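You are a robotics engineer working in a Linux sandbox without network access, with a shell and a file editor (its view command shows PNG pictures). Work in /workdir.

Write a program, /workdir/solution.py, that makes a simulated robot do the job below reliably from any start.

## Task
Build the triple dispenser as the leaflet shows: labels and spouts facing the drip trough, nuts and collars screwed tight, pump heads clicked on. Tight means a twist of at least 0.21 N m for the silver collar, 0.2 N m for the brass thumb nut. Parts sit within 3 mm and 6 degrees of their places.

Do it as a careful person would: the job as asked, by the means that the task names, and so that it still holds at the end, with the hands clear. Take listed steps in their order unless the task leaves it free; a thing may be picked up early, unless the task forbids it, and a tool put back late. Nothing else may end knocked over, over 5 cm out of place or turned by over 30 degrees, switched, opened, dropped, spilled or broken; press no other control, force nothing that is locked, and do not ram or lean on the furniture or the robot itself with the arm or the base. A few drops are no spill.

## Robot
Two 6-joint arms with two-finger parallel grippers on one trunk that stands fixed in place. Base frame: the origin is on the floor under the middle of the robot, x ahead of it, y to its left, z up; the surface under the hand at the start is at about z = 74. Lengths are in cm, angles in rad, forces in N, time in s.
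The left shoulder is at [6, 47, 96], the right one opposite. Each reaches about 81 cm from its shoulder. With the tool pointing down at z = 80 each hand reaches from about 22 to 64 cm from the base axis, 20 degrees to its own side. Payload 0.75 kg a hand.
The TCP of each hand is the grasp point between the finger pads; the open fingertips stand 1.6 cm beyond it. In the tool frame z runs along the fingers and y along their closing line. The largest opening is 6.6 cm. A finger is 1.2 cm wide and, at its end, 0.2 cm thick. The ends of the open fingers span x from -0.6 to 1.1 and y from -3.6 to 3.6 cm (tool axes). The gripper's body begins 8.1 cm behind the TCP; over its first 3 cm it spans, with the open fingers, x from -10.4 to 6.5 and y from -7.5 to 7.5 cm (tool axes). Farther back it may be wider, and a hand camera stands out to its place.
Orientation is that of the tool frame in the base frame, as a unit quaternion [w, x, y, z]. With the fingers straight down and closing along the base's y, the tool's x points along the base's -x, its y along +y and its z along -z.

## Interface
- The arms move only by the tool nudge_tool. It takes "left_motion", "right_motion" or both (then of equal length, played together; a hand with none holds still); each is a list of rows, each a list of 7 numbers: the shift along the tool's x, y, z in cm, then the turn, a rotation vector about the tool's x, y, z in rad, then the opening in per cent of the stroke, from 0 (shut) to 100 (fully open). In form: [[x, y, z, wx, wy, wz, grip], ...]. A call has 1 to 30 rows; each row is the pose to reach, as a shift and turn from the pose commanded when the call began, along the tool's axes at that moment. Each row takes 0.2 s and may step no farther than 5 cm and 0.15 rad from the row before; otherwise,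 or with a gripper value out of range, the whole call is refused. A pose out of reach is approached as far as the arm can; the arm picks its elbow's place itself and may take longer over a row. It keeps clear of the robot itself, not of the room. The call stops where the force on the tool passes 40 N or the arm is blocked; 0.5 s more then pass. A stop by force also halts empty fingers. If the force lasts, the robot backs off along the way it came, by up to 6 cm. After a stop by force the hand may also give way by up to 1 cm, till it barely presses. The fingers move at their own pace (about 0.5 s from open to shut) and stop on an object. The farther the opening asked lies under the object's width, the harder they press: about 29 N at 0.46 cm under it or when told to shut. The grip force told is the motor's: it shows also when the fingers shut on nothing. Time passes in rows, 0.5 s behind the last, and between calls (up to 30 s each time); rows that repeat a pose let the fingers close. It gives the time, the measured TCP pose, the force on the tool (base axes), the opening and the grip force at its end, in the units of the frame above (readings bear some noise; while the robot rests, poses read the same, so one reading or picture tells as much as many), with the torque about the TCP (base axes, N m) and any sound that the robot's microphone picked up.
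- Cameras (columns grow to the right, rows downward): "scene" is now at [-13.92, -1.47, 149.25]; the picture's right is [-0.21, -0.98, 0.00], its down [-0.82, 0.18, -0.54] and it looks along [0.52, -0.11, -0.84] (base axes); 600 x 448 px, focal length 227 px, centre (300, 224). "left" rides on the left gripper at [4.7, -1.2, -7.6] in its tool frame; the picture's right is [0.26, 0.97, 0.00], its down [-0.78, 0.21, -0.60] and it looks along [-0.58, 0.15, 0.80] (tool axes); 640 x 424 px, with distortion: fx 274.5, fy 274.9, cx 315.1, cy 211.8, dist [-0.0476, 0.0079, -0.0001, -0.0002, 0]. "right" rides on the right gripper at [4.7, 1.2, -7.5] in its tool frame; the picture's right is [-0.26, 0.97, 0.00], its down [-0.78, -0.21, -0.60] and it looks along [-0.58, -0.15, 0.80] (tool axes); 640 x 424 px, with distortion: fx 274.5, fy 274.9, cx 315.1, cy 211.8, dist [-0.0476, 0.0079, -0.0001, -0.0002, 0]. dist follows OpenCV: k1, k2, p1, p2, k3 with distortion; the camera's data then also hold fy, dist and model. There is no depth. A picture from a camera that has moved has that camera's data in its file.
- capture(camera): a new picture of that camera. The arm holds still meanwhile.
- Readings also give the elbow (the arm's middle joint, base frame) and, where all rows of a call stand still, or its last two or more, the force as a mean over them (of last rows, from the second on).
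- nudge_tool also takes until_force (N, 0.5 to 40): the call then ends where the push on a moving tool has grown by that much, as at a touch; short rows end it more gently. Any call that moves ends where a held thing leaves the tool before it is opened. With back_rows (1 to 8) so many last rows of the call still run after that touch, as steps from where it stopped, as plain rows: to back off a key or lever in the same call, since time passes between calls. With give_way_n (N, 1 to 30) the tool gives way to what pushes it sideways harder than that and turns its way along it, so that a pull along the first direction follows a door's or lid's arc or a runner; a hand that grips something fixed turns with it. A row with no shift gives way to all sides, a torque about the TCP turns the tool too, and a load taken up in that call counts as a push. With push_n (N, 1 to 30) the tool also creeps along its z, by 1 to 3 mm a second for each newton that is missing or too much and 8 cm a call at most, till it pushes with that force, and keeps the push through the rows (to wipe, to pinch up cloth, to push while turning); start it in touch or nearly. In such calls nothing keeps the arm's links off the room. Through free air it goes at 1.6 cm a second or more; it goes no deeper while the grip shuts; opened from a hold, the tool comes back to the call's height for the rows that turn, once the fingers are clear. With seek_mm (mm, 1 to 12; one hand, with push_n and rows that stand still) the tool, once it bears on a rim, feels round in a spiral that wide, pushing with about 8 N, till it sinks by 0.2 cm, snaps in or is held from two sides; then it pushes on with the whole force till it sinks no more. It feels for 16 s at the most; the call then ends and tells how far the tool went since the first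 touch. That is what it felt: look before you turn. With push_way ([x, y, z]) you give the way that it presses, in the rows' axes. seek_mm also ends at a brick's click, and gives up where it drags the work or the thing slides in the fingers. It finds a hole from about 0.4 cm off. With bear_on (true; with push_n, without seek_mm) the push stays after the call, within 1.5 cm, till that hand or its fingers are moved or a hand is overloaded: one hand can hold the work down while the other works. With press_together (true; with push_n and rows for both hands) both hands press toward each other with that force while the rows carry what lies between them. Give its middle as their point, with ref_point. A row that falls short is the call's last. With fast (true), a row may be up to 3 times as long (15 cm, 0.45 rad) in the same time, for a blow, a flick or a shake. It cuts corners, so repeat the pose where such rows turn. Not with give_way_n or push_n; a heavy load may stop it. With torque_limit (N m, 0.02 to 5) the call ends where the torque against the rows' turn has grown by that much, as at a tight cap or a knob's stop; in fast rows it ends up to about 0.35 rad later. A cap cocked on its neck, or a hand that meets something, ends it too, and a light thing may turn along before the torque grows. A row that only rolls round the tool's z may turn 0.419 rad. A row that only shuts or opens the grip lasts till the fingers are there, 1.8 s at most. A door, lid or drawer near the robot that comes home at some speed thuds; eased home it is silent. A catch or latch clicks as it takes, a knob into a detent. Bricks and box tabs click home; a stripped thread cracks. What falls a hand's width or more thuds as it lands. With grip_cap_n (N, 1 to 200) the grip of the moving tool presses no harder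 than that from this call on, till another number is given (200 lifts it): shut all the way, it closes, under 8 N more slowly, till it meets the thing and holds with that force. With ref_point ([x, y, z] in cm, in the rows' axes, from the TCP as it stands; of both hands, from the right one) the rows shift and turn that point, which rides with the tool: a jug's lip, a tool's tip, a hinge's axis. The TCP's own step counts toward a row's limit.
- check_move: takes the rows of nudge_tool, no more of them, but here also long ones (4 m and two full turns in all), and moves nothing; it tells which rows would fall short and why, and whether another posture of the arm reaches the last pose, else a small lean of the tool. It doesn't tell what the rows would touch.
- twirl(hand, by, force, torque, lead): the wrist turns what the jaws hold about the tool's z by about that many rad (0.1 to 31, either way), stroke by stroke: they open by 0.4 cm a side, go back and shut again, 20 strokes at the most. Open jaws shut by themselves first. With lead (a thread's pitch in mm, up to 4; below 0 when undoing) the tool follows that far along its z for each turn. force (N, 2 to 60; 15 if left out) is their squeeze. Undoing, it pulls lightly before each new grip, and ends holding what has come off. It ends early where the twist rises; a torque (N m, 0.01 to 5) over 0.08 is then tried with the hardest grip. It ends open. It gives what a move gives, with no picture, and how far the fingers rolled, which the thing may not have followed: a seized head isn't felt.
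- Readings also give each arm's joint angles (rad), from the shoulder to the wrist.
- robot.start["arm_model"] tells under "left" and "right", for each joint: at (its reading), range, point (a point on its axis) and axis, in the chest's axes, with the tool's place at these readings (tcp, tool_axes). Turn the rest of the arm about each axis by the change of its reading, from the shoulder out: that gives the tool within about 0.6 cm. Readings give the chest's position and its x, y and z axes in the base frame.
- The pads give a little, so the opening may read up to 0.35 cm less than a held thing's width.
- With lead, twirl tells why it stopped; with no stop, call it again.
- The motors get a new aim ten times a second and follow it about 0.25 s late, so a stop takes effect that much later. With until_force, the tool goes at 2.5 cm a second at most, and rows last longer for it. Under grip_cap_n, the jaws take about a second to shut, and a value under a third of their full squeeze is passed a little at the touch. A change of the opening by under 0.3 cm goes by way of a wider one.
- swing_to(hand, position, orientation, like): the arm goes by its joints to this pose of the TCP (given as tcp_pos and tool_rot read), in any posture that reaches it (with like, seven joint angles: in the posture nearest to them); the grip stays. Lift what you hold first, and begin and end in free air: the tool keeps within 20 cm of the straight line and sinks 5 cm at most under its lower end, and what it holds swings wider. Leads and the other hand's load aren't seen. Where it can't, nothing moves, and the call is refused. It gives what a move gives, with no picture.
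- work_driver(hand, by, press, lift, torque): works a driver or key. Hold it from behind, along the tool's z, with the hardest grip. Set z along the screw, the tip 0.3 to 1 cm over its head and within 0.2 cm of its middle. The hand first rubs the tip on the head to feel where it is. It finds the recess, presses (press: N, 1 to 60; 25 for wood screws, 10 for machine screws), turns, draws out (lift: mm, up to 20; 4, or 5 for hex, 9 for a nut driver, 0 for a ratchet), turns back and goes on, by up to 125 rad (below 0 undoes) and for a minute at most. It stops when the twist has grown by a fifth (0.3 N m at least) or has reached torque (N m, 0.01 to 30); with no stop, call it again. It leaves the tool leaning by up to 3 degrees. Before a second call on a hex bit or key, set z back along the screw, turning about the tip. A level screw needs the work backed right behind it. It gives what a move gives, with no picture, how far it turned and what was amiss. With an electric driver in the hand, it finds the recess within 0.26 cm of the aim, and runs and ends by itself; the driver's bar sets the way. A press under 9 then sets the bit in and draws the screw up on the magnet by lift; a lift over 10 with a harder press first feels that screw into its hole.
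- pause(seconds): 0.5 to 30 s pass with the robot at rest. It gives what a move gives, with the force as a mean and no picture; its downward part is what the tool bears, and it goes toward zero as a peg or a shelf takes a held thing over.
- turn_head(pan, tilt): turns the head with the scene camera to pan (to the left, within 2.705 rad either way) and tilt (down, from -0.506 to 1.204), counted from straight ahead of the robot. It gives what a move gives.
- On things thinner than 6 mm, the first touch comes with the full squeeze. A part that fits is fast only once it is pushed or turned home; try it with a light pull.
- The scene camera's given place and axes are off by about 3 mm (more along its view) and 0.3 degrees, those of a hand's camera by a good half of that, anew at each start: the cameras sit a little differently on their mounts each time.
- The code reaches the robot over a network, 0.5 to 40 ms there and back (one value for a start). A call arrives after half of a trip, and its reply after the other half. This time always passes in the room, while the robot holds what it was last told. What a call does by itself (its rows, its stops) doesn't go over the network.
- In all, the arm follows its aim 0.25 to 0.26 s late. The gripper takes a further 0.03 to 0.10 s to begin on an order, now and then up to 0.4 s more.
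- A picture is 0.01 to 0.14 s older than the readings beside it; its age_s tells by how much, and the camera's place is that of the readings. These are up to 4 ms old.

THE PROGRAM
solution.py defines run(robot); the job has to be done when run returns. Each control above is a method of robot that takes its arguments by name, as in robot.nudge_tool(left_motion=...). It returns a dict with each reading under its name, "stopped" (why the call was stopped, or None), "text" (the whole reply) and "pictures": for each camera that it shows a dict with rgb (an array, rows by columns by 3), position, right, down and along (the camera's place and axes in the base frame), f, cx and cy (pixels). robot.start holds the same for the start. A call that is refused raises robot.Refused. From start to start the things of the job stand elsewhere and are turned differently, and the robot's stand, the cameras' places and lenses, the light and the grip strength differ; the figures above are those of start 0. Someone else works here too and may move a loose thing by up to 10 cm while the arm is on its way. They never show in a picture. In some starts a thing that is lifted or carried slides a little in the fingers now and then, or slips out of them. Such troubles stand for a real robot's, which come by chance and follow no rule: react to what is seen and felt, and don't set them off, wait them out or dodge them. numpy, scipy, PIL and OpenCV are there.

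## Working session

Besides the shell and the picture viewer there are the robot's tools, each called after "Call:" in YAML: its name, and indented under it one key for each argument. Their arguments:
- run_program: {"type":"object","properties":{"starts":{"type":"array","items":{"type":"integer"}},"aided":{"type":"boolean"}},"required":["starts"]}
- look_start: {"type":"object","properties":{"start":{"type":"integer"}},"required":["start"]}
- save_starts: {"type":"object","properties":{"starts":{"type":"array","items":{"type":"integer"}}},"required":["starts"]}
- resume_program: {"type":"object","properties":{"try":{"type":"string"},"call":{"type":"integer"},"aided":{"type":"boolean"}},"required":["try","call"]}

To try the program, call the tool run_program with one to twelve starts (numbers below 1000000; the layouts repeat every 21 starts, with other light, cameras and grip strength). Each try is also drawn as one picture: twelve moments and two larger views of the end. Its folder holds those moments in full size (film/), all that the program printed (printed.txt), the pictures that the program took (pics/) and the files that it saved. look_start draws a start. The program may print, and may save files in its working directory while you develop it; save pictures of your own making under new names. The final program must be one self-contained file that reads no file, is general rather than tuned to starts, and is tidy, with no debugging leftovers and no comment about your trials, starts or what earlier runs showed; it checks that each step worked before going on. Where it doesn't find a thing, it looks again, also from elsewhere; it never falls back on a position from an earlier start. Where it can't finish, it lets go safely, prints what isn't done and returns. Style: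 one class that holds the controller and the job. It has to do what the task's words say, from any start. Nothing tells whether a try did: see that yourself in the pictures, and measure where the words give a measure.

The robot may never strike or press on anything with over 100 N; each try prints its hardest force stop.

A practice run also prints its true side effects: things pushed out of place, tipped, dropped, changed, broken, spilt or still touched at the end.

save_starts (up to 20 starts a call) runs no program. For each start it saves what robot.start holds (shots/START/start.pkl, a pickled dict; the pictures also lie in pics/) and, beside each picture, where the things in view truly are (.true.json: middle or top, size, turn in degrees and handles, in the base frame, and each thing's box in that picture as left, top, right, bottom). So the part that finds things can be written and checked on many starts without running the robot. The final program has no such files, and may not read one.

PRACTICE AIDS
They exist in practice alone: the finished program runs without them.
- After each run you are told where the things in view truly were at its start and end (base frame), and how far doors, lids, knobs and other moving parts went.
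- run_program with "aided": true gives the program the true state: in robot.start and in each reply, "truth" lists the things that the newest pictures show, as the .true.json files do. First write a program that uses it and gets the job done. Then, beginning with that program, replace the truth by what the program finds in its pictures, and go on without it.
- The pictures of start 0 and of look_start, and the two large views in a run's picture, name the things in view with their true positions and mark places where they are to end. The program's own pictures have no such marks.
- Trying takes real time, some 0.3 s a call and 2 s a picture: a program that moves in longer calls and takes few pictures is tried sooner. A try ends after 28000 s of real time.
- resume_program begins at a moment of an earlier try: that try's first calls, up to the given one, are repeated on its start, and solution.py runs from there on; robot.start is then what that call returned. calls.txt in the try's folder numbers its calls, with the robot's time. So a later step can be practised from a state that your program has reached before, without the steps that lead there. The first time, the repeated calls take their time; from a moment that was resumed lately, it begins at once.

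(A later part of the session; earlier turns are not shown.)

View /workdir/v/a.png

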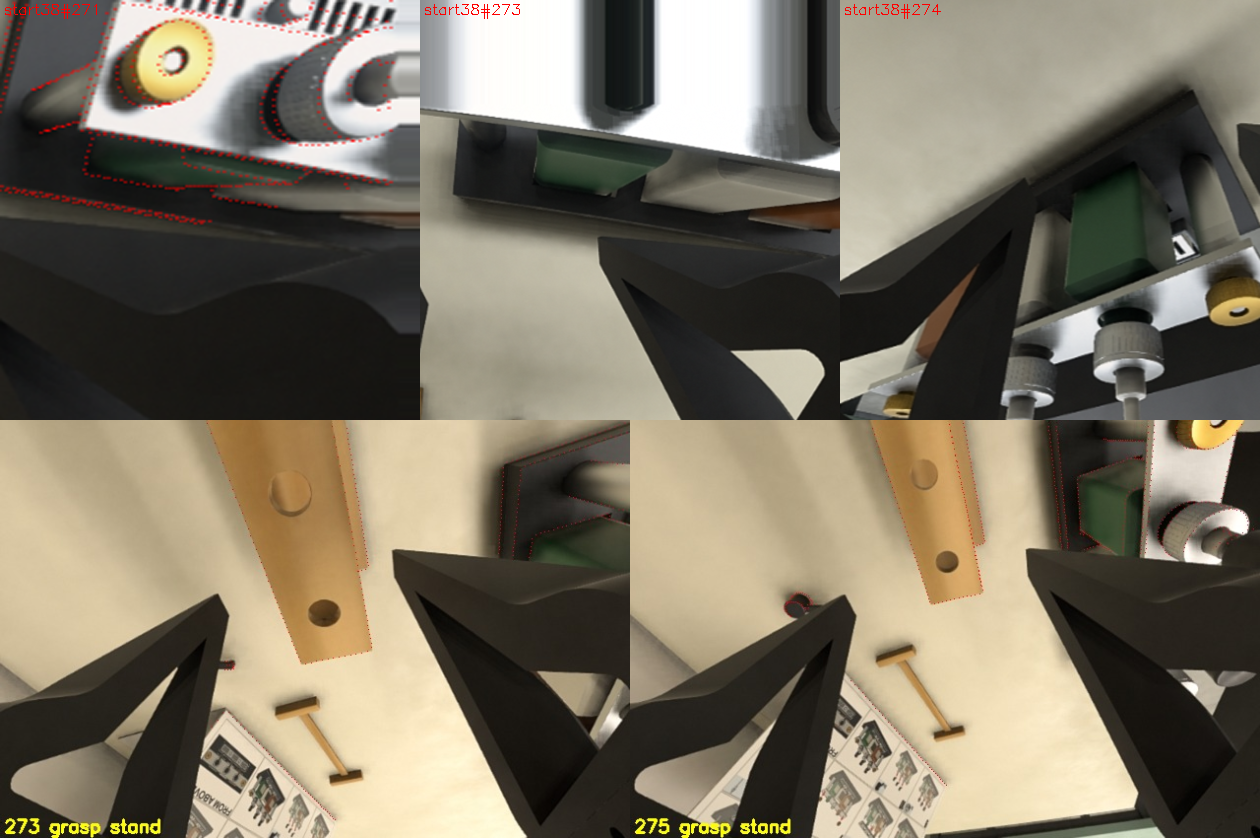

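```bash
cd /workdir && sed -n 140,243p src/h_plan.py; ls runs/023_start49/state* | sort -V | tail -9 | tr '\n' ' '; ls runs/023_start47/state* | sort -V | tail -4 | tr '\n' ' '; grep -n "== \|drag" runs/023_start49/log.txt | tail -22 | head -16
```

```text
class Station:
    """Where a part is picked up or set down: poses of which any will do, and the straight rise over them."""

    def __init__(self, world, part, poses, rise=HOVER, picking=False):
        self.part, self.poses, self.rise, self.picking = part, np.array(poses), rise, picking
        self.rooms = {hand: Room(world, hand, world.family(part)) for hand in HANDS}
        self.known = {}

    def tool(self, hold):
        return hold.tool if self.picking else hold.lifted

    def bounds(self, hold):
        """For each pose a lower bound of the hold's cost, from the reach alone."""
        wrists = self.poses[:, :3, :3] @ wrist_of(self.tool(hold)) + self.poses[:, :3, 3] - SHOULDER[hold.hand]
        span = np.maximum(np.linalg.norm(wrists, axis=1), np.linalg.norm(wrists + self.rise * UP, axis=1))
        level = self.poses[:, 2, :3] @ self.tool(hold)[:3, 2] > -0.53
        return np.where((span > REACH) | level, np.inf, 0.12 * np.maximum(span - 57.5, 0) ** 2)

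    def best(self, hold):
        """The hold's least cost here, and the pose that has it."""
        if hold not in self.known:
            tools = self.poses @ self.tool(hold)
            strains = [strain(hold.hand, T) if bound < np.inf else bound for T, bound in zip(tools, self.bounds(hold))]
            self.known[hold] = cheapest(zip(strains, self.poses), lambda T: self.cost(hold, T))
        return self.known[hold]

    def cost(self, hold, T):
        tools = [shifted(T @ self.tool(hold), UP * up) for up in np.linspace(0, self.rise, 3)]
        cost = max(strain(hold.hand, tool) for tool in tools)
        if cost == np.inf or abs(joints_for(hold.hand, tools[0])[5] - joints_for(hold.hand, tools[2])[5]) > 1:
            return np.inf
        opening = hold.grip.opening if self.picking else hold.grip.loose
        balls = gripper_balls(opening)
        low = apply(tools[0], balls[:, :3])[:, 2] - balls[:, 3] - TABLE
        is_body = balls[:, 2] < -1.0
        own = self.part.shape.distance(apply(hold.tool, balls[is_body, :3])) - balls[is_body, 3]
        if low[is_body].min() < 0.3 or own.min() < -0.05:
            return np.inf
        tips, body = (room.min() for room in self.rooms[hold.hand].clearance(tools, opening, table=False))
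        if tips < -0.02 or body < 0.3:
            return np.inf
        high = wrist_of(tools[0]) + UP * max(TABLE + 16 - T[2, 3], 0) * (not self.picking)
        cost += 0.8 * max(norm(high - SHOULDER[hold.hand]) - 60, 0)
        return cost + 0.5 * max(1.5 - min(body, low[is_body].min()), 0) ** 2 + 2 * max(0.25 - tips, 0)


def cheapest(options, cost):
    """The least cost and its option; options are (lower bound of the cost, option)."""
    best, chosen = np.inf, None
    for bound, option in sorted(options, key=lambda o: o[0]):
        if bound >= best - 0.05:
            break
        value = cost(option)
        if value < best:
            best, chosen = value, option
    return best, chosen


def best_hold(holds, stations, limit=np.inf):
    """The least cost of a hold that serves at all the stations, and that hold."""
    def cost(hold):
        total = hold.cost
        for station in stations:
            total += station.best(hold)[0] if total < np.inf else 0
        return total

    bounds = [hold.cost + sum(station.bounds(hold).min() for station in stations) for hold in holds]
    return cheapest([option for option in zip(bounds, holds) if option[0] < limit], cost)


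def free_spots(world, part, keep_out=()):
    """Poses on the table at which a part could be put by, and how much room each leaves around it."""
    x, y = np.meshgrid(np.arange(10.0, 85), np.arange(-75.0, 76), indexing="ij")
    room = Room(world, None, world.family(part), keep_out)
    free = room.distance(np.c_[x.ravel(), y.ravel(), np.full(x.size, TABLE + 1)], table=False, enough=9).reshape(x.shape)
    free = np.minimum(free, world.from_edge(np.stack([x, y], -1)) - 0.9)
    spots = np.mgrid[25:65:2.5, -58:59:2.5].reshape(2, -1).T
    corners = part.shape.corners.reshape(-1, 3)
    if part.kind.alike == 2:
        yaws, margin = np.arange(8) * np.pi / 8, corners[:, 1].max()
        spine = np.outer(np.linspace(-1, 1, 13), (corners[:, 0].max() - margin / 2, 0, 0))
    else:
        yaws, margin, spine = [0.0], np.hypot(*corners[:, :2].T).max(), np.zeros((1, 3))
    out = []
    for yaw in yaws:
        cells = spots[:, None] + apply(standing(0, 0, yaw), spine)[:, :2] - (x[0, 0], y[0, 0])
        around = ndimage.map_coordinates(free, cells.transpose(2, 0, 1), order=1).min(1) - margin
        out += [(standing(*spot, yaw), left) for spot, left in zip(spots, around) if left > 1.5]
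    return out


def roomy_spots(world, part):
    """Poses, at all turns, on a few free spots with much room that lie near a part and are easily reached."""
    def cost(entry):
        T, left = entry
        return 0.05 * norm(gap(world.place(part), T)[:2]) + 0.12 * abs(T[0, 3] - 45) + 0.04 * abs(abs(T[1, 3]) - 28) - min(left, 6)

    chosen = []
    for T, _ in sorted(free_spots(world, part), key=cost):
        if len(chosen) < 8 and all(norm(gap(T, other) * (1, 1, 0, 0, 0, 8)) > 6 for other in chosen):
            chosen.append(T)
    return [T for spot in chosen for T in spins(spot, 2 if part.kind.alike == 2 else 12)]
runs/023_start49/state966.pkl runs/023_start49/state1019.pkl runs/023_start49/state1057.pkl runs/023_start49/state1155.pkl runs/023_start49/state1192.pkl runs/023_start49/state1230.pkl runs/023_start49/state1260.pkl runs/023_start49/state1275.pkl runs/023_start49/state1277.pkl runs/023_start47/state762.pkl runs/023_start47/state841.pkl runs/023_start47/state842.pkl runs/023_start47/state844.pkl 344: 1161 c712 == fit pump
369: 1248 c774 == fit pump
396: 1323 c831 == fit pump
420: 1399 c886 == fit collar
449: 1458 c931 == screw collar
470: 1520 c966 == fit collar
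498: 1601 c1019 == screw collar
519: 1663 c1057 == fit collar
520: 1663 c1057 == drag to [53.6 -25.0]
527: 1689 c1070 dragged [53.2 -25.1] 87
564: 1811 c1155 == screw collar
585: 1874 c1192 == fit head
602: 1931 c1230 == fit head
618: 1983 c1260 == fit head
619: 1983 c1260 == drag to [49.8 -20.8]
626: 2008 c1274 dragged [49.9 -20.9] 87
```

```bash
cd /workdir; ls; wc -l src/*.py exp/*.py; ls runs | tail -5
```

```text
KEEP
ba.py
build.py
cam.py
cases.py
crop.py
devlib.py
dry.py
e1.py
e2.py
e3.py
e4.py
e5.py
e6.py
exp
lg.sh
lq.sh
lr.py
ov.py
pics
pl.py
probe_res.pkl
rp.py
runfaces.sh
runs
sheet.py
shots
show.py
solution.py
src
src_018
src_019
src_022
src_old1
st.py
start0
sub.py
t1.py
t10.py
t11.py
t12.py
t13.py
t14.py
t15.py
t16.py
t17.py
t18.py
t1shapes.py
t2.py
t20.py
t21.py
t22.py
t23.py
t24.py
t25.py
t26.py
t27.py
t28.py
t3.py
t30.py
t31.py
t32.py
t33.py
t34.py
t35.py
t4.py
t40.py
t41.py
t42.py
t43.py
t44.py
t45.py
t46.py
t47.py
t48.py
t49.py
t5.py
t50.py
t51.py
t52.py
t53.py
t54.py
t55.py
t56.py
t57.py
t58.py
t6.py
t60.py
t61.py
t62.py
t63.py
t64.py
t65.py
t66.py
t67.py
t68.py
t69.py
t7.py
t70.py
t71.py
t72.py
t73.py
t74.py
t8.py
t9.py
v
    86 src/a_geom.py
   144 src/b_shape.py
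   197 src/c_parts.py
   209 src/d_view.py
    83 src/e_kin.py
   382 src/f_world.py
   145 src/g_find.py
   243 src/h_plan.py
   262 src/i_ctrl.py
   225 src/j_see.py
   337 src/k_hand.py
   209 src/l_job.py
     4 src/z_run.py
   107 exp/dev.py
    55 exp/fric.py
    37 exp/fric2.py
    69 exp/g1.py
    14 exp/g2.py
    19 exp/grip.py
     6 exp/h1.py
    17 exp/p5.py
    45 exp/r1.py
    50 exp/r2.py
    19 exp/r3.py
    23 exp/r4.py
    60 exp/r5.py
    13 exp/survey.py
  3060 total
023_start39
023_start40
023_start43
023_start47
023_start49
```

```bash
cd /workdir; cat src/l_job.py
```

```text
    # -------------------------------------------------------------- the job

    def persist(self, action, *args):
        """Tries an action anew after each trouble."""
        for left in range(5, -1, -1):
            try:
                self.mend()
                return action(*args)
            except Trouble as trouble:
                self.recover(trouble)
                if not left:
                    raise

    def mend(self):
        """Finds lost parts again and stands up those that have fallen over."""
        world = self.world
        for _ in range(7):
            while self.lost:
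                self.seek(self.lost[0])
            fallen = [part for part in world.parts if part.parent is None and part.kind.fall_of(world.place(part))]
            if not fallen:
                return
            self.right(fallen[0])
        raise Trouble(f"the {fallen[0].name} does not stay upright")

    def recover(self, trouble):
        """Takes the hands away from what they were at."""
        for hand in HANDS:
            if self.world.load(hand) is None and self.grip[hand] == 0:
                self.set_grip(hand, self.world.readings[hand].width + 1.0)
            if hand != self.watching and self.world.tool(hand)[2, 3] < TABLE + 22:
                self.rise(hand, HOVER)

    def rack_home(self):
        """Where the rack has to stand for the arms to reach all its seats from straight above."""
        yaw = np.copysign(np.pi / 2, yaw_of(self.world.place(self.rack)))
        for x in np.arange(35, 41, 0.5):
            home = standing(x, np.sqrt(55.3 ** 2 - (x - 6) ** 2) - 54, yaw) @ pose((0, -ROW, 0))
            if self.world.from_edge(apply(home, self.rack.shape.skin)[:, :2]).min() > 2.5:
                break
        return home

    def in_the_way(self, thing, lane, margin):
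        """The things on the table that a thing would come near on a lane."""
        world = self.world
        room = Room(world, None, world.parts, [(thing.shape, T) for T in lane[1:]])
        return [part for part in world.parts if part is not thing and part.parent is None
                and room.distance(apply(world.place(part), part.shape.skin), table=False).min() < margin]

    def shove(self, thing, home, margin=1.5):
        """Clears a lane and slides a big thing along it."""
        drags = 0
        for _ in range(14):
            T = self.world.place(thing)
            way = gap(T, home)
            if norm(way[:2]) < 1.3 + 0.4 * drags and abs(way[5]) < 0.12 + 0.03 * drags:
                return
            lane = [stepped(T, way * share) for share in np.linspace(0, 1, 7)]
            blocking = [part for part in self.in_the_way(thing, lane, margin) if part.name not in FURNITURE + ("bar",)]
            if blocking:
                part = max(blocking, key=lambda part: part.shape.box[1][2])
                self.put_by(part, ["right"] if part.name in ("collar", "head") else HANDS, [(thing.shape, at) for at in lane])
            else:
                self.drag(thing, lane)
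                drags += 1
        raise Trouble(f"the {thing.name} does not get to its place")

    def uncover(self, part):
        """Slides the pumps' stand aside if it keeps the hands from a part, and draws a far bar nearer on its rest."""
        world = self.world
        stand, rest = world.named("stand")[0], world.named("rest")[0]
        if norm(gap(stand.local, world.place(part))[:2]) < 22:
            for radius, bearable in ((3.6, 6), (8.5, 19)):
                self.ease(part, stand, [shifted(self.stand_at, radius * way[:3, 0]) for way in spins(pose(), 12)], bearable)
        if part.name == "bar" and norm(gap(world.place(rest), world.place(part))[:2]) < 1.5:
            self.ease(part, part, [shifted(world.place(part) @ pose((by, 0, 0)), (-1.5, 0, 0)) for by in (-4, 4)], 5)

    def ease(self, part, thing, poses, bearable):
        """If a part is hard to pick up, slides a thing to the pose that helps most."""
        def effort(T):
            local, thing.local = thing.local, T
            cost = best_hold(holds_of(part.kind), [self.source(part)])[0]
            thing.local = local
            return min(cost, 20)

        if effort(thing.local) > bearable:
            options = [(effort(thing.local) - 1.5, None)]
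            for T in poses:
                blocking = [near for near in self.in_the_way(thing, [T, T], 0.6) if near.name != "rest" or thing is not part]
                if not any(near is part or near.name in FURNITURE for near in blocking):
                    options.append((effort(T) + len(blocking), T))
            T = min(options, key=lambda option: option[0])[1]
            if T is not None:
                self.shove(thing, T, 0.6)

    def drag(self, thing, lane):
        """Slides a thing along a lane, as far as one hand can."""
        world, source = self.world, self.source(thing)
        for count in (7, 4, 2):
            hold = best_hold(holds_of(thing.kind, SLIDING), [source] + [Station(world, thing, [T], picking=True) for T in lane[1:count]])[1]
            if hold is not None:
                break
        else:
            raise Trouble(f"the {thing.name} is out of reach")
        self.grasp(thing, hold, source, False)
        hand, tools = hold.hand, [shifted(T, 0.2 * UP) @ inv(thing.local) for T in lane[1:count]]
        self.follow(hand, tools, 0.5, False, until_force=30)
        for _ in range(2):
            miss = gap(world.tool(hand), tools[-1]) * (1, 1, 0, 0, 0, 1)
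            if norm(miss[:2]) > 0.7 or abs(miss[5]) > 0.06:
                beyond = miss * min(0.7, 1.2 / norm(miss[:2]))
                self.follow(hand, [stepped(tools[-1], beyond)], 0.4, False, until_force=30)
        now = world.place(thing)
        self.release(thing, standing(*now[:2, 3], yaw_of(now), lane[0][2, 3]))
        self.rise(hand)
        self.grip[hand] = 100.0
        self.rise(hand, 7.0)
        world.loosen(thing, (0.5, 0.5, 0, 0, 0, 0.1))
        self.check(hand, thing)

    def fit(self, part, seat):
        part.seat = seat
        if part.parent is not seat.parent:
            self.snapped = False
            if part.parent not in HANDS:
                self.fetch(part, seat)
            self.insert(part, seat)
        if seat.thread:
            self.screw(part, seat)
        if seat.clicks and not self.snapped:
            self.click(part, seat)
        part.fitted = True

    def fill(self, name, seats):
        """Fits the parts of a name into the seats, pairing them from right to left."""
        world = self.world
        parts = sorted(world.named(name), key=lambda part: world.place(part)[1, 3])
        for part, seat in zip(parts, sorted(seats, key=lambda seat: self.seat_of(seat)[1, 3])):
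            self.persist(self.fit, part, seat)

    def find_parts(self):
        """Looks over the table, and again from elsewhere while parts are missing."""
        views = self.survey()
        for shift in (-5, 5, None):
            with self.world.looking_back():
                missing = self.take_stock(views)
            if not missing:
                return
            if shift is not None:
                views = views[:1] + [view for hand in HANDS for view in self.sweep(hand, self.world.parts, shift)]
        raise Trouble("not found: " + ", ".join(missing))

    def assemble(self):
        world, rack = self.world, self.rack
        bottles, deck = [world.named(name)[0] for name in BOTTLES], PLATE + SLEEVE + BAR
        stand = world.named("stand")[0]
        self.stand_at = world.place(stand)
        self.persist(self.shove, rack, self.rack_home())
        self.fill("trough", [Seat(rack, (0, GUTTER, POCKET), [PLATE - POCKET])])
        self.fill("grid", [Seat(world.named("trough")[0], (0, 0, 0.28), [2.27])])
        pockets = [Seat(rack, (k * PITCH, ROW, POCKET), [PLATE - POCKET]) for k in (-1, 0, 1)]
        for name, seat in sorted(zip(BOTTLES, pockets), key=lambda pair: self.seat_of(pair[1])[1, 3]):
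            self.fill(name, [seat])
        self.fill("sleeve", [Seat(rack, (x, ROW, PLATE), [ROD_TOP - PLATE]) for x in (-ROD, ROD)])
        self.fill("bar", [Seat(rack, (0, ROW, deck - BAR), [POCKET + BOTTLE - deck + BAR, ROD_TOP - deck + BAR])])
        self.fill("nut", [Seat(rack, (x, ROW, deck), [ROD_TOP - deck], 0.78, 0.125) for x in (-ROD, ROD)])
        self.fill("pump", [Seat(bottle, (0, 0, BOTTLE - FLANGE), [FLANGE, 2.55]) for bottle in bottles])
        self.fill("collar", [Seat(bottle, (0, 0, 11.2), [4.75, 3.1, 1.55], 0.85, 0.4) for bottle in bottles])
        self.fill("head", [Seat(bottle, (0, 0, 14.95), [1.0], clicks=True) for bottle in bottles])
        if norm(gap(self.stand_at, world.place(stand))[:2]) > 4.2:
            self.persist(self.shove, stand, self.stand_at, 0.6)

    def put_down(self, part):
        """Puts a load where it is safe: a pump back into its stand, anything else on a free spot nearby."""
        world, stand = self.world, self.world.named("stand")[0]
        if part.name == "pump":
            taken = [pump.local[0, 3] for pump in world.family(stand)[1:]]
            x = max(HOLES, key=lambda x: min((abs(x - at) for at in taken), default=0))
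            self.insert(part, Seat(stand, (x, 0, STAND - FLANGE), [FLANGE]))
        else:
            self.set_down(part, roomy_spots(world, part))

    def empty(self, hand):
        """Puts a hand's load down, at the worst straight under the hand."""
        part = self.world.load(hand)
        if part is not None:
            with suppress(Trouble):
                self.put_down(part)
        if self.world.load(hand) is not None:
            now = self.world.tool(hand)
            self.sink(hand, [shifted(now, UP * (TABLE - self.world.place(part)[2, 3] - 0.5))], 0.4)
            self.release(part, self.world.place(part))
            self.rise(hand)

    def work(self):
        """Does the job, clears the hands and tells what is not done."""
        try:
            self.find_parts()
            self.assemble()
        except (Trouble, self.robot.Refused) as trouble:
            print(f"Giving up: {trouble}.")
        for action in (self.empty, self.park):
            for hand in HANDS:
                with suppress(Trouble, self.robot.Refused):
                    action(hand)
        left = {name: count - sum(part.fitted for part in self.world.named(name)) for name, count in NEEDED.items()}
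        undone = [f"{count} x {name}" for name, count in left.items() if count]
        print("Not fitted: " + ", ".join(undone) if undone else "The dispenser is built.")
```

```bash
cd /workdir; cat src/k_hand.py
```

```text
    # -------------------------------------------------------------- picking up and setting down

    def source(self, part):
        """The station at which a part lies."""
        T = self.world.place(part)
        poses = spins(T, 24 if part.kind.alike == 0 and abs(T[2, 2]) > 0.9 else 1)
        return Station(self.world, part, poses, 11.0 if part.name == "pump" and part.parent else HOVER, True)

    def grasp(self, part, hold, source, lift=True):
        """Shuts a hand on a part, and lifts it."""
        world, hand, grip = self.world, hold.hand, hold.grip
        planned = world.place(part)
        tool = inv(planned) @ source.best(hold)[1] @ hold.tool
        self.grip[hand] = 100 * grip.opening / OPEN
        self.travel(hand, shifted(planned @ tool, UP * HOVER))
        world.loosen(part, (0.15, 0.15, 0, 0, 0, 0.02) if part.parent is None else SEATED)
        for heights in ((HOVER - 0.7, 0.55), ()):
            self.check(hand, part)
            if norm(gap(planned, world.place(part))[:3]) > 1.5:
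                raise Trouble(f"the {part.name} stands elsewhere")
            goal = world.place(part) @ tool
            goal = shifted(goal, UP * max(TABLE - 0.05 - apply(goal, np.vstack(finger_hulls(grip.opening)))[:, 2].min(), 0))
            if heights:
                self.sink(hand, [shifted(goal, UP * height) for height in heights], 0.5)
        self.settle(hand, goal, apply(inv(tool), grip.spot), 0.08)
        if world.tool(hand)[2, 3] - goal[2, 3] > grip.room - 0.15:
            raise Trouble(f"the fingers do not get around the {part.name}")
        if abs(self.set_grip(hand, 0) - grip.width + 0.05) > 0.45:
            self.set_grip(hand, grip.opening)
            raise Trouble(f"the {part.name} was not caught")
        T, tool = world.place(part), world.tool(hand)
        part.origin = T, part.parent
        if lift:
            T = stepped(T, np.r_[0, 0, 0, gap(T @ hold.lifted, T @ hold.tool)[3:]], apply(T, grip.spot))
        world.put(part, shifted(T, -tool[:3, 1] * apply(inv(tool) @ T, grip.spot)[1]), hand, np.zeros(6))
        world.loosen(part, (0.08, 0.03, 0.05, 0.015, 0.02, 0.02), tool)
        part.grip = grip
        if lift:
            self.rise(hand, source.rise)

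    def goal_for(self, part, T, height=0.0):
        """The tool's pose that holds its load at a height over T, turned as little as the load's shape allows."""
        now = self.world.place(part)
        spin = wrap(yaw_of(inv(T) @ now), 2 * np.pi / part.kind.alike if part.kind.alike else 1e-9)
        T = T @ pose(rot=turn((0, 0, yaw_of(inv(T) @ now) - spin)))
        return shifted(T, UP * height) @ inv(part.local)

    def handiest(self, part, poses, height):
        """The one of the poses to which the load is best brought from a height over it."""
        hold = Hold(part.parent, part.grip, inv(part.local), inv(part.local))
        T = Station(self.world, part, poses, height).best(hold)[1]
        return min(poses, key=lambda T: strain(hold.hand, shifted(T @ hold.tool, UP * height), 60.4)) if T is None else T

    def release(self, part, T, parent=None):
        """Opens the hand on a part that now stands at T."""
        hand = part.parent
        self.relax(hand)
        self.world.put(part, T, parent, STANDING if parent is None else SEATED)
        self.set_grip(hand, part.grip.loose)

    def set_down(self, part, poses):
        hand, T = part.parent, self.handiest(part, poses, 1.8)
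        self.travel(hand, shifted(T, 1.8 * UP) @ inv(part.local))
        self.look(hand)
        for height in (-0.25, -0.7):
            if self.lower(part, T, height):
                break
        now = self.world.place(part)
        self.release(part, standing(*apply(now, part.shape.middle)[:2], yaw_of(now)))
        if T[2, 2] < 0.99:
            self.follow(hand, [self.world.tool(hand) @ pose(-2.5 * UP)], 0.3, False)
        self.rise(hand)

    def right(self, part):
        """Tips a fallen part toward upright and lets go; if it lies awkwardly, it is first laid down handier."""
        world, source, fall = self.world, self.source(part), part.kind.fall_of(self.world.place(part))
        holds = [hold for hold in holds_of(part.kind, CARRYING, fall) if hold.hand in self.free_hands()]
        spots = roomy_spots(world, part)
        goals = [Station(world, part, [spot @ part.shape.tilted(fall.axis * tilt) for spot in spots]) for tilt in fall.onward]
        goals = goals or [self.target(part, part.seat)]

        def plan(start):
            return next(((hold, goal) for goal in goals if (hold := best_hold(holds, [start, goal])[1])), (None, None))

        hold, goal = plan(source)
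        if hold is None:
            handy = [spot @ fall.rest for spot in spots if plan(Station(world, part, [spot @ fall.rest], picking=True))[0]]
            goal = Station(world, part, handy)
            hold = best_hold(holds, [source, goal])[1] if handy else None
        if hold is None:
            raise Trouble(f"the fallen {part.name} is out of reach")
        part.local = source.best(hold)[1]
        self.grasp(part, hold, source)
        if fall.onward or goal not in goals:
            self.set_down(part, [goal.best(hold)[1]])
            part.dropped = True
            self.lose(part)

    def put_by(self, part, hands=HANDS, keep_out=(), target=None):
        """Moves a part to a free spot on the table from which one of the hands takes it easily, to a target if that is known."""
        world, source, holds = self.world, self.source(part), holds_of(part.kind)
        spots = free_spots(world, part, keep_out)
        grips = np.array([T[:3, 3] for T, _ in spots]).reshape(-1, 3) + UP * (part.kind.grips[0].spot[2] + HOVER)
        first = np.min([np.maximum(reach_cost(hand, grips), best_hold([hold for hold in holds if hold.hand == hand], [source])[0])
                        for hand in HANDS], 0)
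        later = np.min([reach_cost(hand, grips) for hand in hands], 0)
        own = 0.015 * np.linalg.norm(grips - world.place(part)[:3, 3], axis=1) + [0.12 * max(4.5 - left, 0) ** 2 for _, left in spots]
        onward, plans = [hold for hold in holds_of(part.kind, FITTING) if hold.hand in hands], {}

        def cost_of(k):
            station = Station(world, part, spins(spots[k][0], 2 if part.kind.alike == 2 else 24))
            cost, hold = best_hold(holds, [source, station])
            if hold is None:
                return np.inf
            plans[k] = hold, station
            again = Station(world, part, spins(station.best(hold)[1], 1 if part.kind.alike else 24), picking=True)
            return 0.5 * cost + own[k] + best_hold(onward, [again] + [target] * (target is not None), 12)[0]

        bounds = 0.5 * first + later + own + 0.6
        order = np.argsort(bounds)
        chosen = cheapest([(bounds[k], k) for k in np.r_[order[:30], order[30:1500:21]]], cost_of)[1]
        if chosen is None:
            raise Trouble(f"there is no way to move the {part.name}")
        hold, station = plans[chosen]
        self.grasp(part, hold, source)
        self.set_down(part, station.poses)

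    # -------------------------------------------------------------- fitting

    def seat_of(self, seat):
        return self.world.place(seat.parent) @ seat.local

    def target(self, part, seat):
        """The station at which a part is fitted."""
        return Station(self.world, part, spins(self.seat_of(seat), part.kind.alike or 24), seat.catches[0] + 1.2)

    def nearest_hand(self, seat):
        return min(HANDS, key=lambda hand: norm(self.seat_of(seat)[:2, 3] - SHOULDER[hand][:2]) - 5 * (hand == "right"))

    def height(self, part, seat):
        return self.world.place(part)[2, 3] - self.seat_of(seat)[2, 3]

    def lower(self, part, T, height, speed=0.2):
        """Lowers the load to a height over the pose T; tells whether it came to bear on something."""
        levels = np.linspace(self.world.place(part)[2, 3] - T[2, 3], height, 5)[1:]
        touched = self.sink(part.parent, [self.goal_for(part, T, level) for level in levels], speed, learn=False)
        self.jolt(part, 1.0 if touched else 0.4)
        return touched

    def witness(self, hand):
        """The other hand's camera looks at what a hand is doing on the rack."""
        if self.watching == other(hand):
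            self.world.loosen(self.rack, (0.05, 0.05, 0, 0, 0, 0.003))
            self.check(other(hand), self.rack)

    def align(self, part, seat, height):
        """Holds the load exactly over its seat, by what both cameras show of the two."""
        hand = part.parent
        for again in range(3):
            if again < 2:
                self.witness(hand)
            self.look(hand)
            goal = self.goal_for(part, self.seat_of(seat), height)
            miss = gap(self.world.place(part), goal @ part.local)
            if norm(miss[:2]) < 0.07 and abs(miss[5]) < 0.008 and abs(miss[2]) < 0.3 and norm(miss[3:5]) < 0.03:
                break
            self.settle(hand, goal, part.local[:3, 3], 0.06)

    def wiggle(self, part, seat, radius, depth):
        """Lowers the load by a depth in small circles, so that it finds its way in."""
        hand, targets = part.parent, []
        goal = self.goal_for(part, self.seat_of(seat), self.height(part, seat))
        twist = radius / max(part.kind.length, 4) * (part.kind.alike > 0)
        for k in range(1, 31):
            size, angle = min(0.3 + k / 25, 1, (30 - k) / 4), k * np.pi / 3.3
            step = size * np.r_[radius * np.cos(angle), radius * np.sin(angle), 0, 0, 0, twist * np.sin(0.62 * angle)]
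            step[2] = -depth * min(k / 24, 1)
            targets.append(joints_for(hand, within_reach(hand, self.world.as_read(hand, stepped(goal, step)))))
        self.drive(hand, targets, False, until_force=30)
        self.world.loosen(self.rack, (0.1, 0.1, 0, 0, 0, 0.006))
        self.jolt(part)

    def passes(self, part, seat, level):
        """Lowers the load till it is under a level; false if it bears on something before."""
        if self.height(part, seat) > level + 2.2:
            if self.lower(part, self.seat_of(seat), self.height(part, seat) - 0.9):
                return False
            self.lower(part, self.seat_of(seat), level + 0.5, 0.5)
        for beyond in (0.35, 0.7):
            touched = self.lower(part, self.seat_of(seat), level - beyond)
            if touched or self.height(part, seat) < level - 0.15:
                break
        return self.height(part, seat) < level

    def peck(self, part, seat, level):
        """Brings down a long load that has gone in with one end only, by moving it toward either end."""
        hand, home = part.parent, seat.local
        for along in (0.45, -0.45):
            self.rise(hand, 0.35, 0.4)
            seat.local = home @ pose((along, 0, 0))
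            self.trim(hand, self.goal_for(part, self.seat_of(seat), self.height(part, seat)), part.local[:3, 3], 0.15)
            if self.passes(part, seat, level):
                return True
        return False

    def enter(self, part, seat, catch, level):
        """Gets the load past a height at which it may catch and on to a level, each try with a slightly different aim."""
        hand, is_long = part.parent, part.kind.length > 5
        for attempt, (x, y, twist) in enumerate(AIMS):
            size = 0.12 * (1 + 0.7 * (seat.failures % 2))
            seat.local = pose(seat.spot) @ standing(size * x, size * y, size * twist / part.kind.length * (part.kind.alike > 1 or part.name in BOTTLES), 0)
            self.align(part, seat, catch + 0.65)
            if not self.lower(part, self.seat_of(seat), catch + 0.25):
                self.trim(hand, self.goal_for(part, self.seat_of(seat), self.height(part, seat)), part.local[:3, 3], 0.04)
            if is_long and attempt % 2:
                self.wiggle(part, seat, 0.2, 0.9)
            if self.passes(part, seat, level):
                break
            if part.name == "trough" and self.height(part, seat) < catch - 0.3 and self.peck(part, seat, level):
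                break
            self.wiggle(part, seat, 0.25 + 0.15 * (attempt % 2), 0.4)
            if self.passes(part, seat, level):
                break
            self.rise(hand, max(catch + 0.8 - self.height(part, seat), 0.6) + 0.8 * is_long)
        else:
            seat.failures += 1
            raise Trouble(f"the {part.name} does not go in")
        seat.local = pose(seat.spot)

    def insert(self, part, seat):
        """Lowers the load into its seat and lets go of it there."""
        hand, over, seat.local = part.parent, seat.catches[0] + 1.2, pose(seat.spot)
        T = self.handiest(part, spins(self.seat_of(seat), part.kind.alike or 24), over)
        self.travel(hand, shifted(T, UP * over) @ inv(part.local))
        self.watch(other(hand), T[:3, 3] + UP * seat.catches[0], T @ inv(part.local))
        for catch in seat.catches:
            if self.height(part, seat) > catch + 1.5:
                self.lower(part, self.seat_of(seat), catch + 0.9, 0.5)
            self.enter(part, seat, catch, seat.thread + 0.3 if catch == seat.catches[-1] else catch - 0.35)
        self.lower(part, self.seat_of(seat), seat.thread - 0.35)
        self.release(part, self.goal_for(part, self.seat_of(seat), seat.thread) @ part.local, seat.parent)
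        self.rise(hand, seat.catches[0] + 0.5 if part.name == "collar" else HOVER)
        self.check(hand, part)

    def click(self, part, seat):
        """Presses on top of a part with the fingertips till it is heard to snap on."""
        hand = self.nearest_hand(seat)
        self.grip[hand] = 10.0
        self.travel(hand, self.around(hand, part, 0.0, HOVER))
        self.check(hand, part)
        self.settle(hand, self.around(hand, part, 0.0, 2.3), np.array([PAD, 0, TIP]))
        for depth in (0.5, 1.0, 1.6):
            if not self.snapped:
                self.sink(hand, [self.around(hand, part, 0.0, 1.7 - depth)], 0.2, 6 * depth, False)
        self.rise(hand)
        if not self.snapped:
            raise Trouble(f"the {part.name} does not click")

    def fetch(self, part, seat):
        """Picks a part up in a way that suits its seat, by way of a handier spot if need be."""
        holds = holds_of(part.kind, FITTING)
        target = self.target(part, seat)
        costs = {hand: best_hold([hold for hold in holds if hold.hand == hand], [target])[0] for hand in HANDS}
        least = min(costs.values())
        if least == np.inf:
            raise Trouble(f"the place of the {part.name} is out of reach")
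        for detour in (4.0, 6.0, np.inf):
            if part.name not in BOTTLES or self.label_known(part):
                source = self.source(part)
                cost, hold = best_hold(holds, [source, target], np.inf if part.name == "pump" else least + detour)
                if hold is not None and (cost < least + detour or part.name == "pump"):
                    return self.grasp(part, hold, source)
            if part.name != "pump":
                self.uncover(part)
                self.put_by(part, [hand for hand in HANDS if costs[hand] < least + 1.2], target=target)
        raise Trouble(f"the {part.name} cannot be brought to its place")

    # -------------------------------------------------------------- screwing

    def around(self, hand, part, roll, above=0.0):
        """The upright tool pose, with the last joint at roll, whose pads flank a threaded part."""
        T = pose(self.world.place(part)[:3, 3] + UP * (TIP + 0.3 + above), DOWN)
        q = joints_for(hand, self.world.as_read(hand, T))
        return T @ pose(rot=turn((0, 0, roll - q[5]))) @ pose((-0.05, 0, 0))

    def stroke(self, hand, part, seat, by, force, pace, limit):
        """Grips a threaded part, turns it and lets go; tells whether the twist reached the limit."""
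        world, grip = self.world, part.kind.grips[0]
        if abs(self.joints(hand)[5] + by) > ROLL + 0.1:
            self.roll(hand, -np.sign(by) * ROLL)
        world.loosen(self.rack, (0.15, 0.15, 0, 0, 0, 0.008))
        self.check(hand, self.rack)
        goal = self.around(hand, part, self.joints(hand)[5])
        self.settle(hand, goal, np.zeros(3))
        if world.tool(hand)[2, 3] - goal[2, 3] > 0.55:
            raise Trouble(f"the fingers do not get around the {part.name}")
        if abs(self.set_grip(hand, 0, force) - grip.width + 0.1) > 0.4:
            raise Trouble(f"the {part.name} was not caught on its thread")
        if part.turned < 5 and by > 0:
            self.follow(hand, [shifted(world.tool(hand), -UP * (0.1 + seat.pitch / 2))], 0.4, False, until_force=30)
        start = self.joints(hand)[5]
        stopped = self.roll(hand, start + by, pace, torque_limit=limit)
        turned = self.joints(hand)[5] - start
        sunk = min(seat.pitch * turned / (2 * np.pi), max(self.height(part, seat), 0))
        part.turned, part.local = part.turned + turned, shifted(part.local, -UP * sunk)
        world.loosen(part, (0, 0, sunk / 3, 0, 0, 0))
        self.set_grip(hand, grip.width + 1.5)
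        if hand in self.adrift:
            self.anchor(hand)
        self.trim(hand, self.around(hand, part, self.joints(hand)[5]), np.zeros(3), 0.35)
        return "torque" in stopped

    def screw(self, part, seat):
        """Runs a threaded part down, fast at first, and tightens it with the hardest grip."""
        hand = self.nearest_hand(seat)
        self.grip[hand] = 100 * (part.kind.grips[0].width + 1.5) / OPEN
        self.travel(hand, self.around(hand, part, -ROLL, HOVER))
        self.watch(other(hand), self.seat_of(seat)[:3, 3], self.around(hand, part, 0))
        self.witness(hand)
        self.look(hand)
        self.sink(hand, [self.around(hand, part, -ROLL, above) for above in (HOVER - 0.7, 0)], 0.5)
        travel, tight = 2 * np.pi * seat.thread / seat.pitch, False
        for _ in range(int(travel / ROLL / 2) + 7):
            if part.turned < travel - 8.5:
                binds = self.stroke(hand, part, seat, 2 * ROLL, 200 if part.turned > 5 else 15, 0.41, 0.18)
            else:
                binds = self.stroke(hand, part, seat, 2 * ROLL, 200, 0.19, 0.18)
            if binds or part.turned > travel + 2:
                tight = any(self.stroke(hand, part, seat, 0.7, 200, 0.05, limit) for limit in TIGHT)
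                if tight:
                    break
        self.rise(hand, HOVER + 2)
        self.witness(hand)
        self.look(hand)
        if not tight or self.height(part, seat) > 0.35:
            raise Trouble(f"the {part.name} does not get tight")
```

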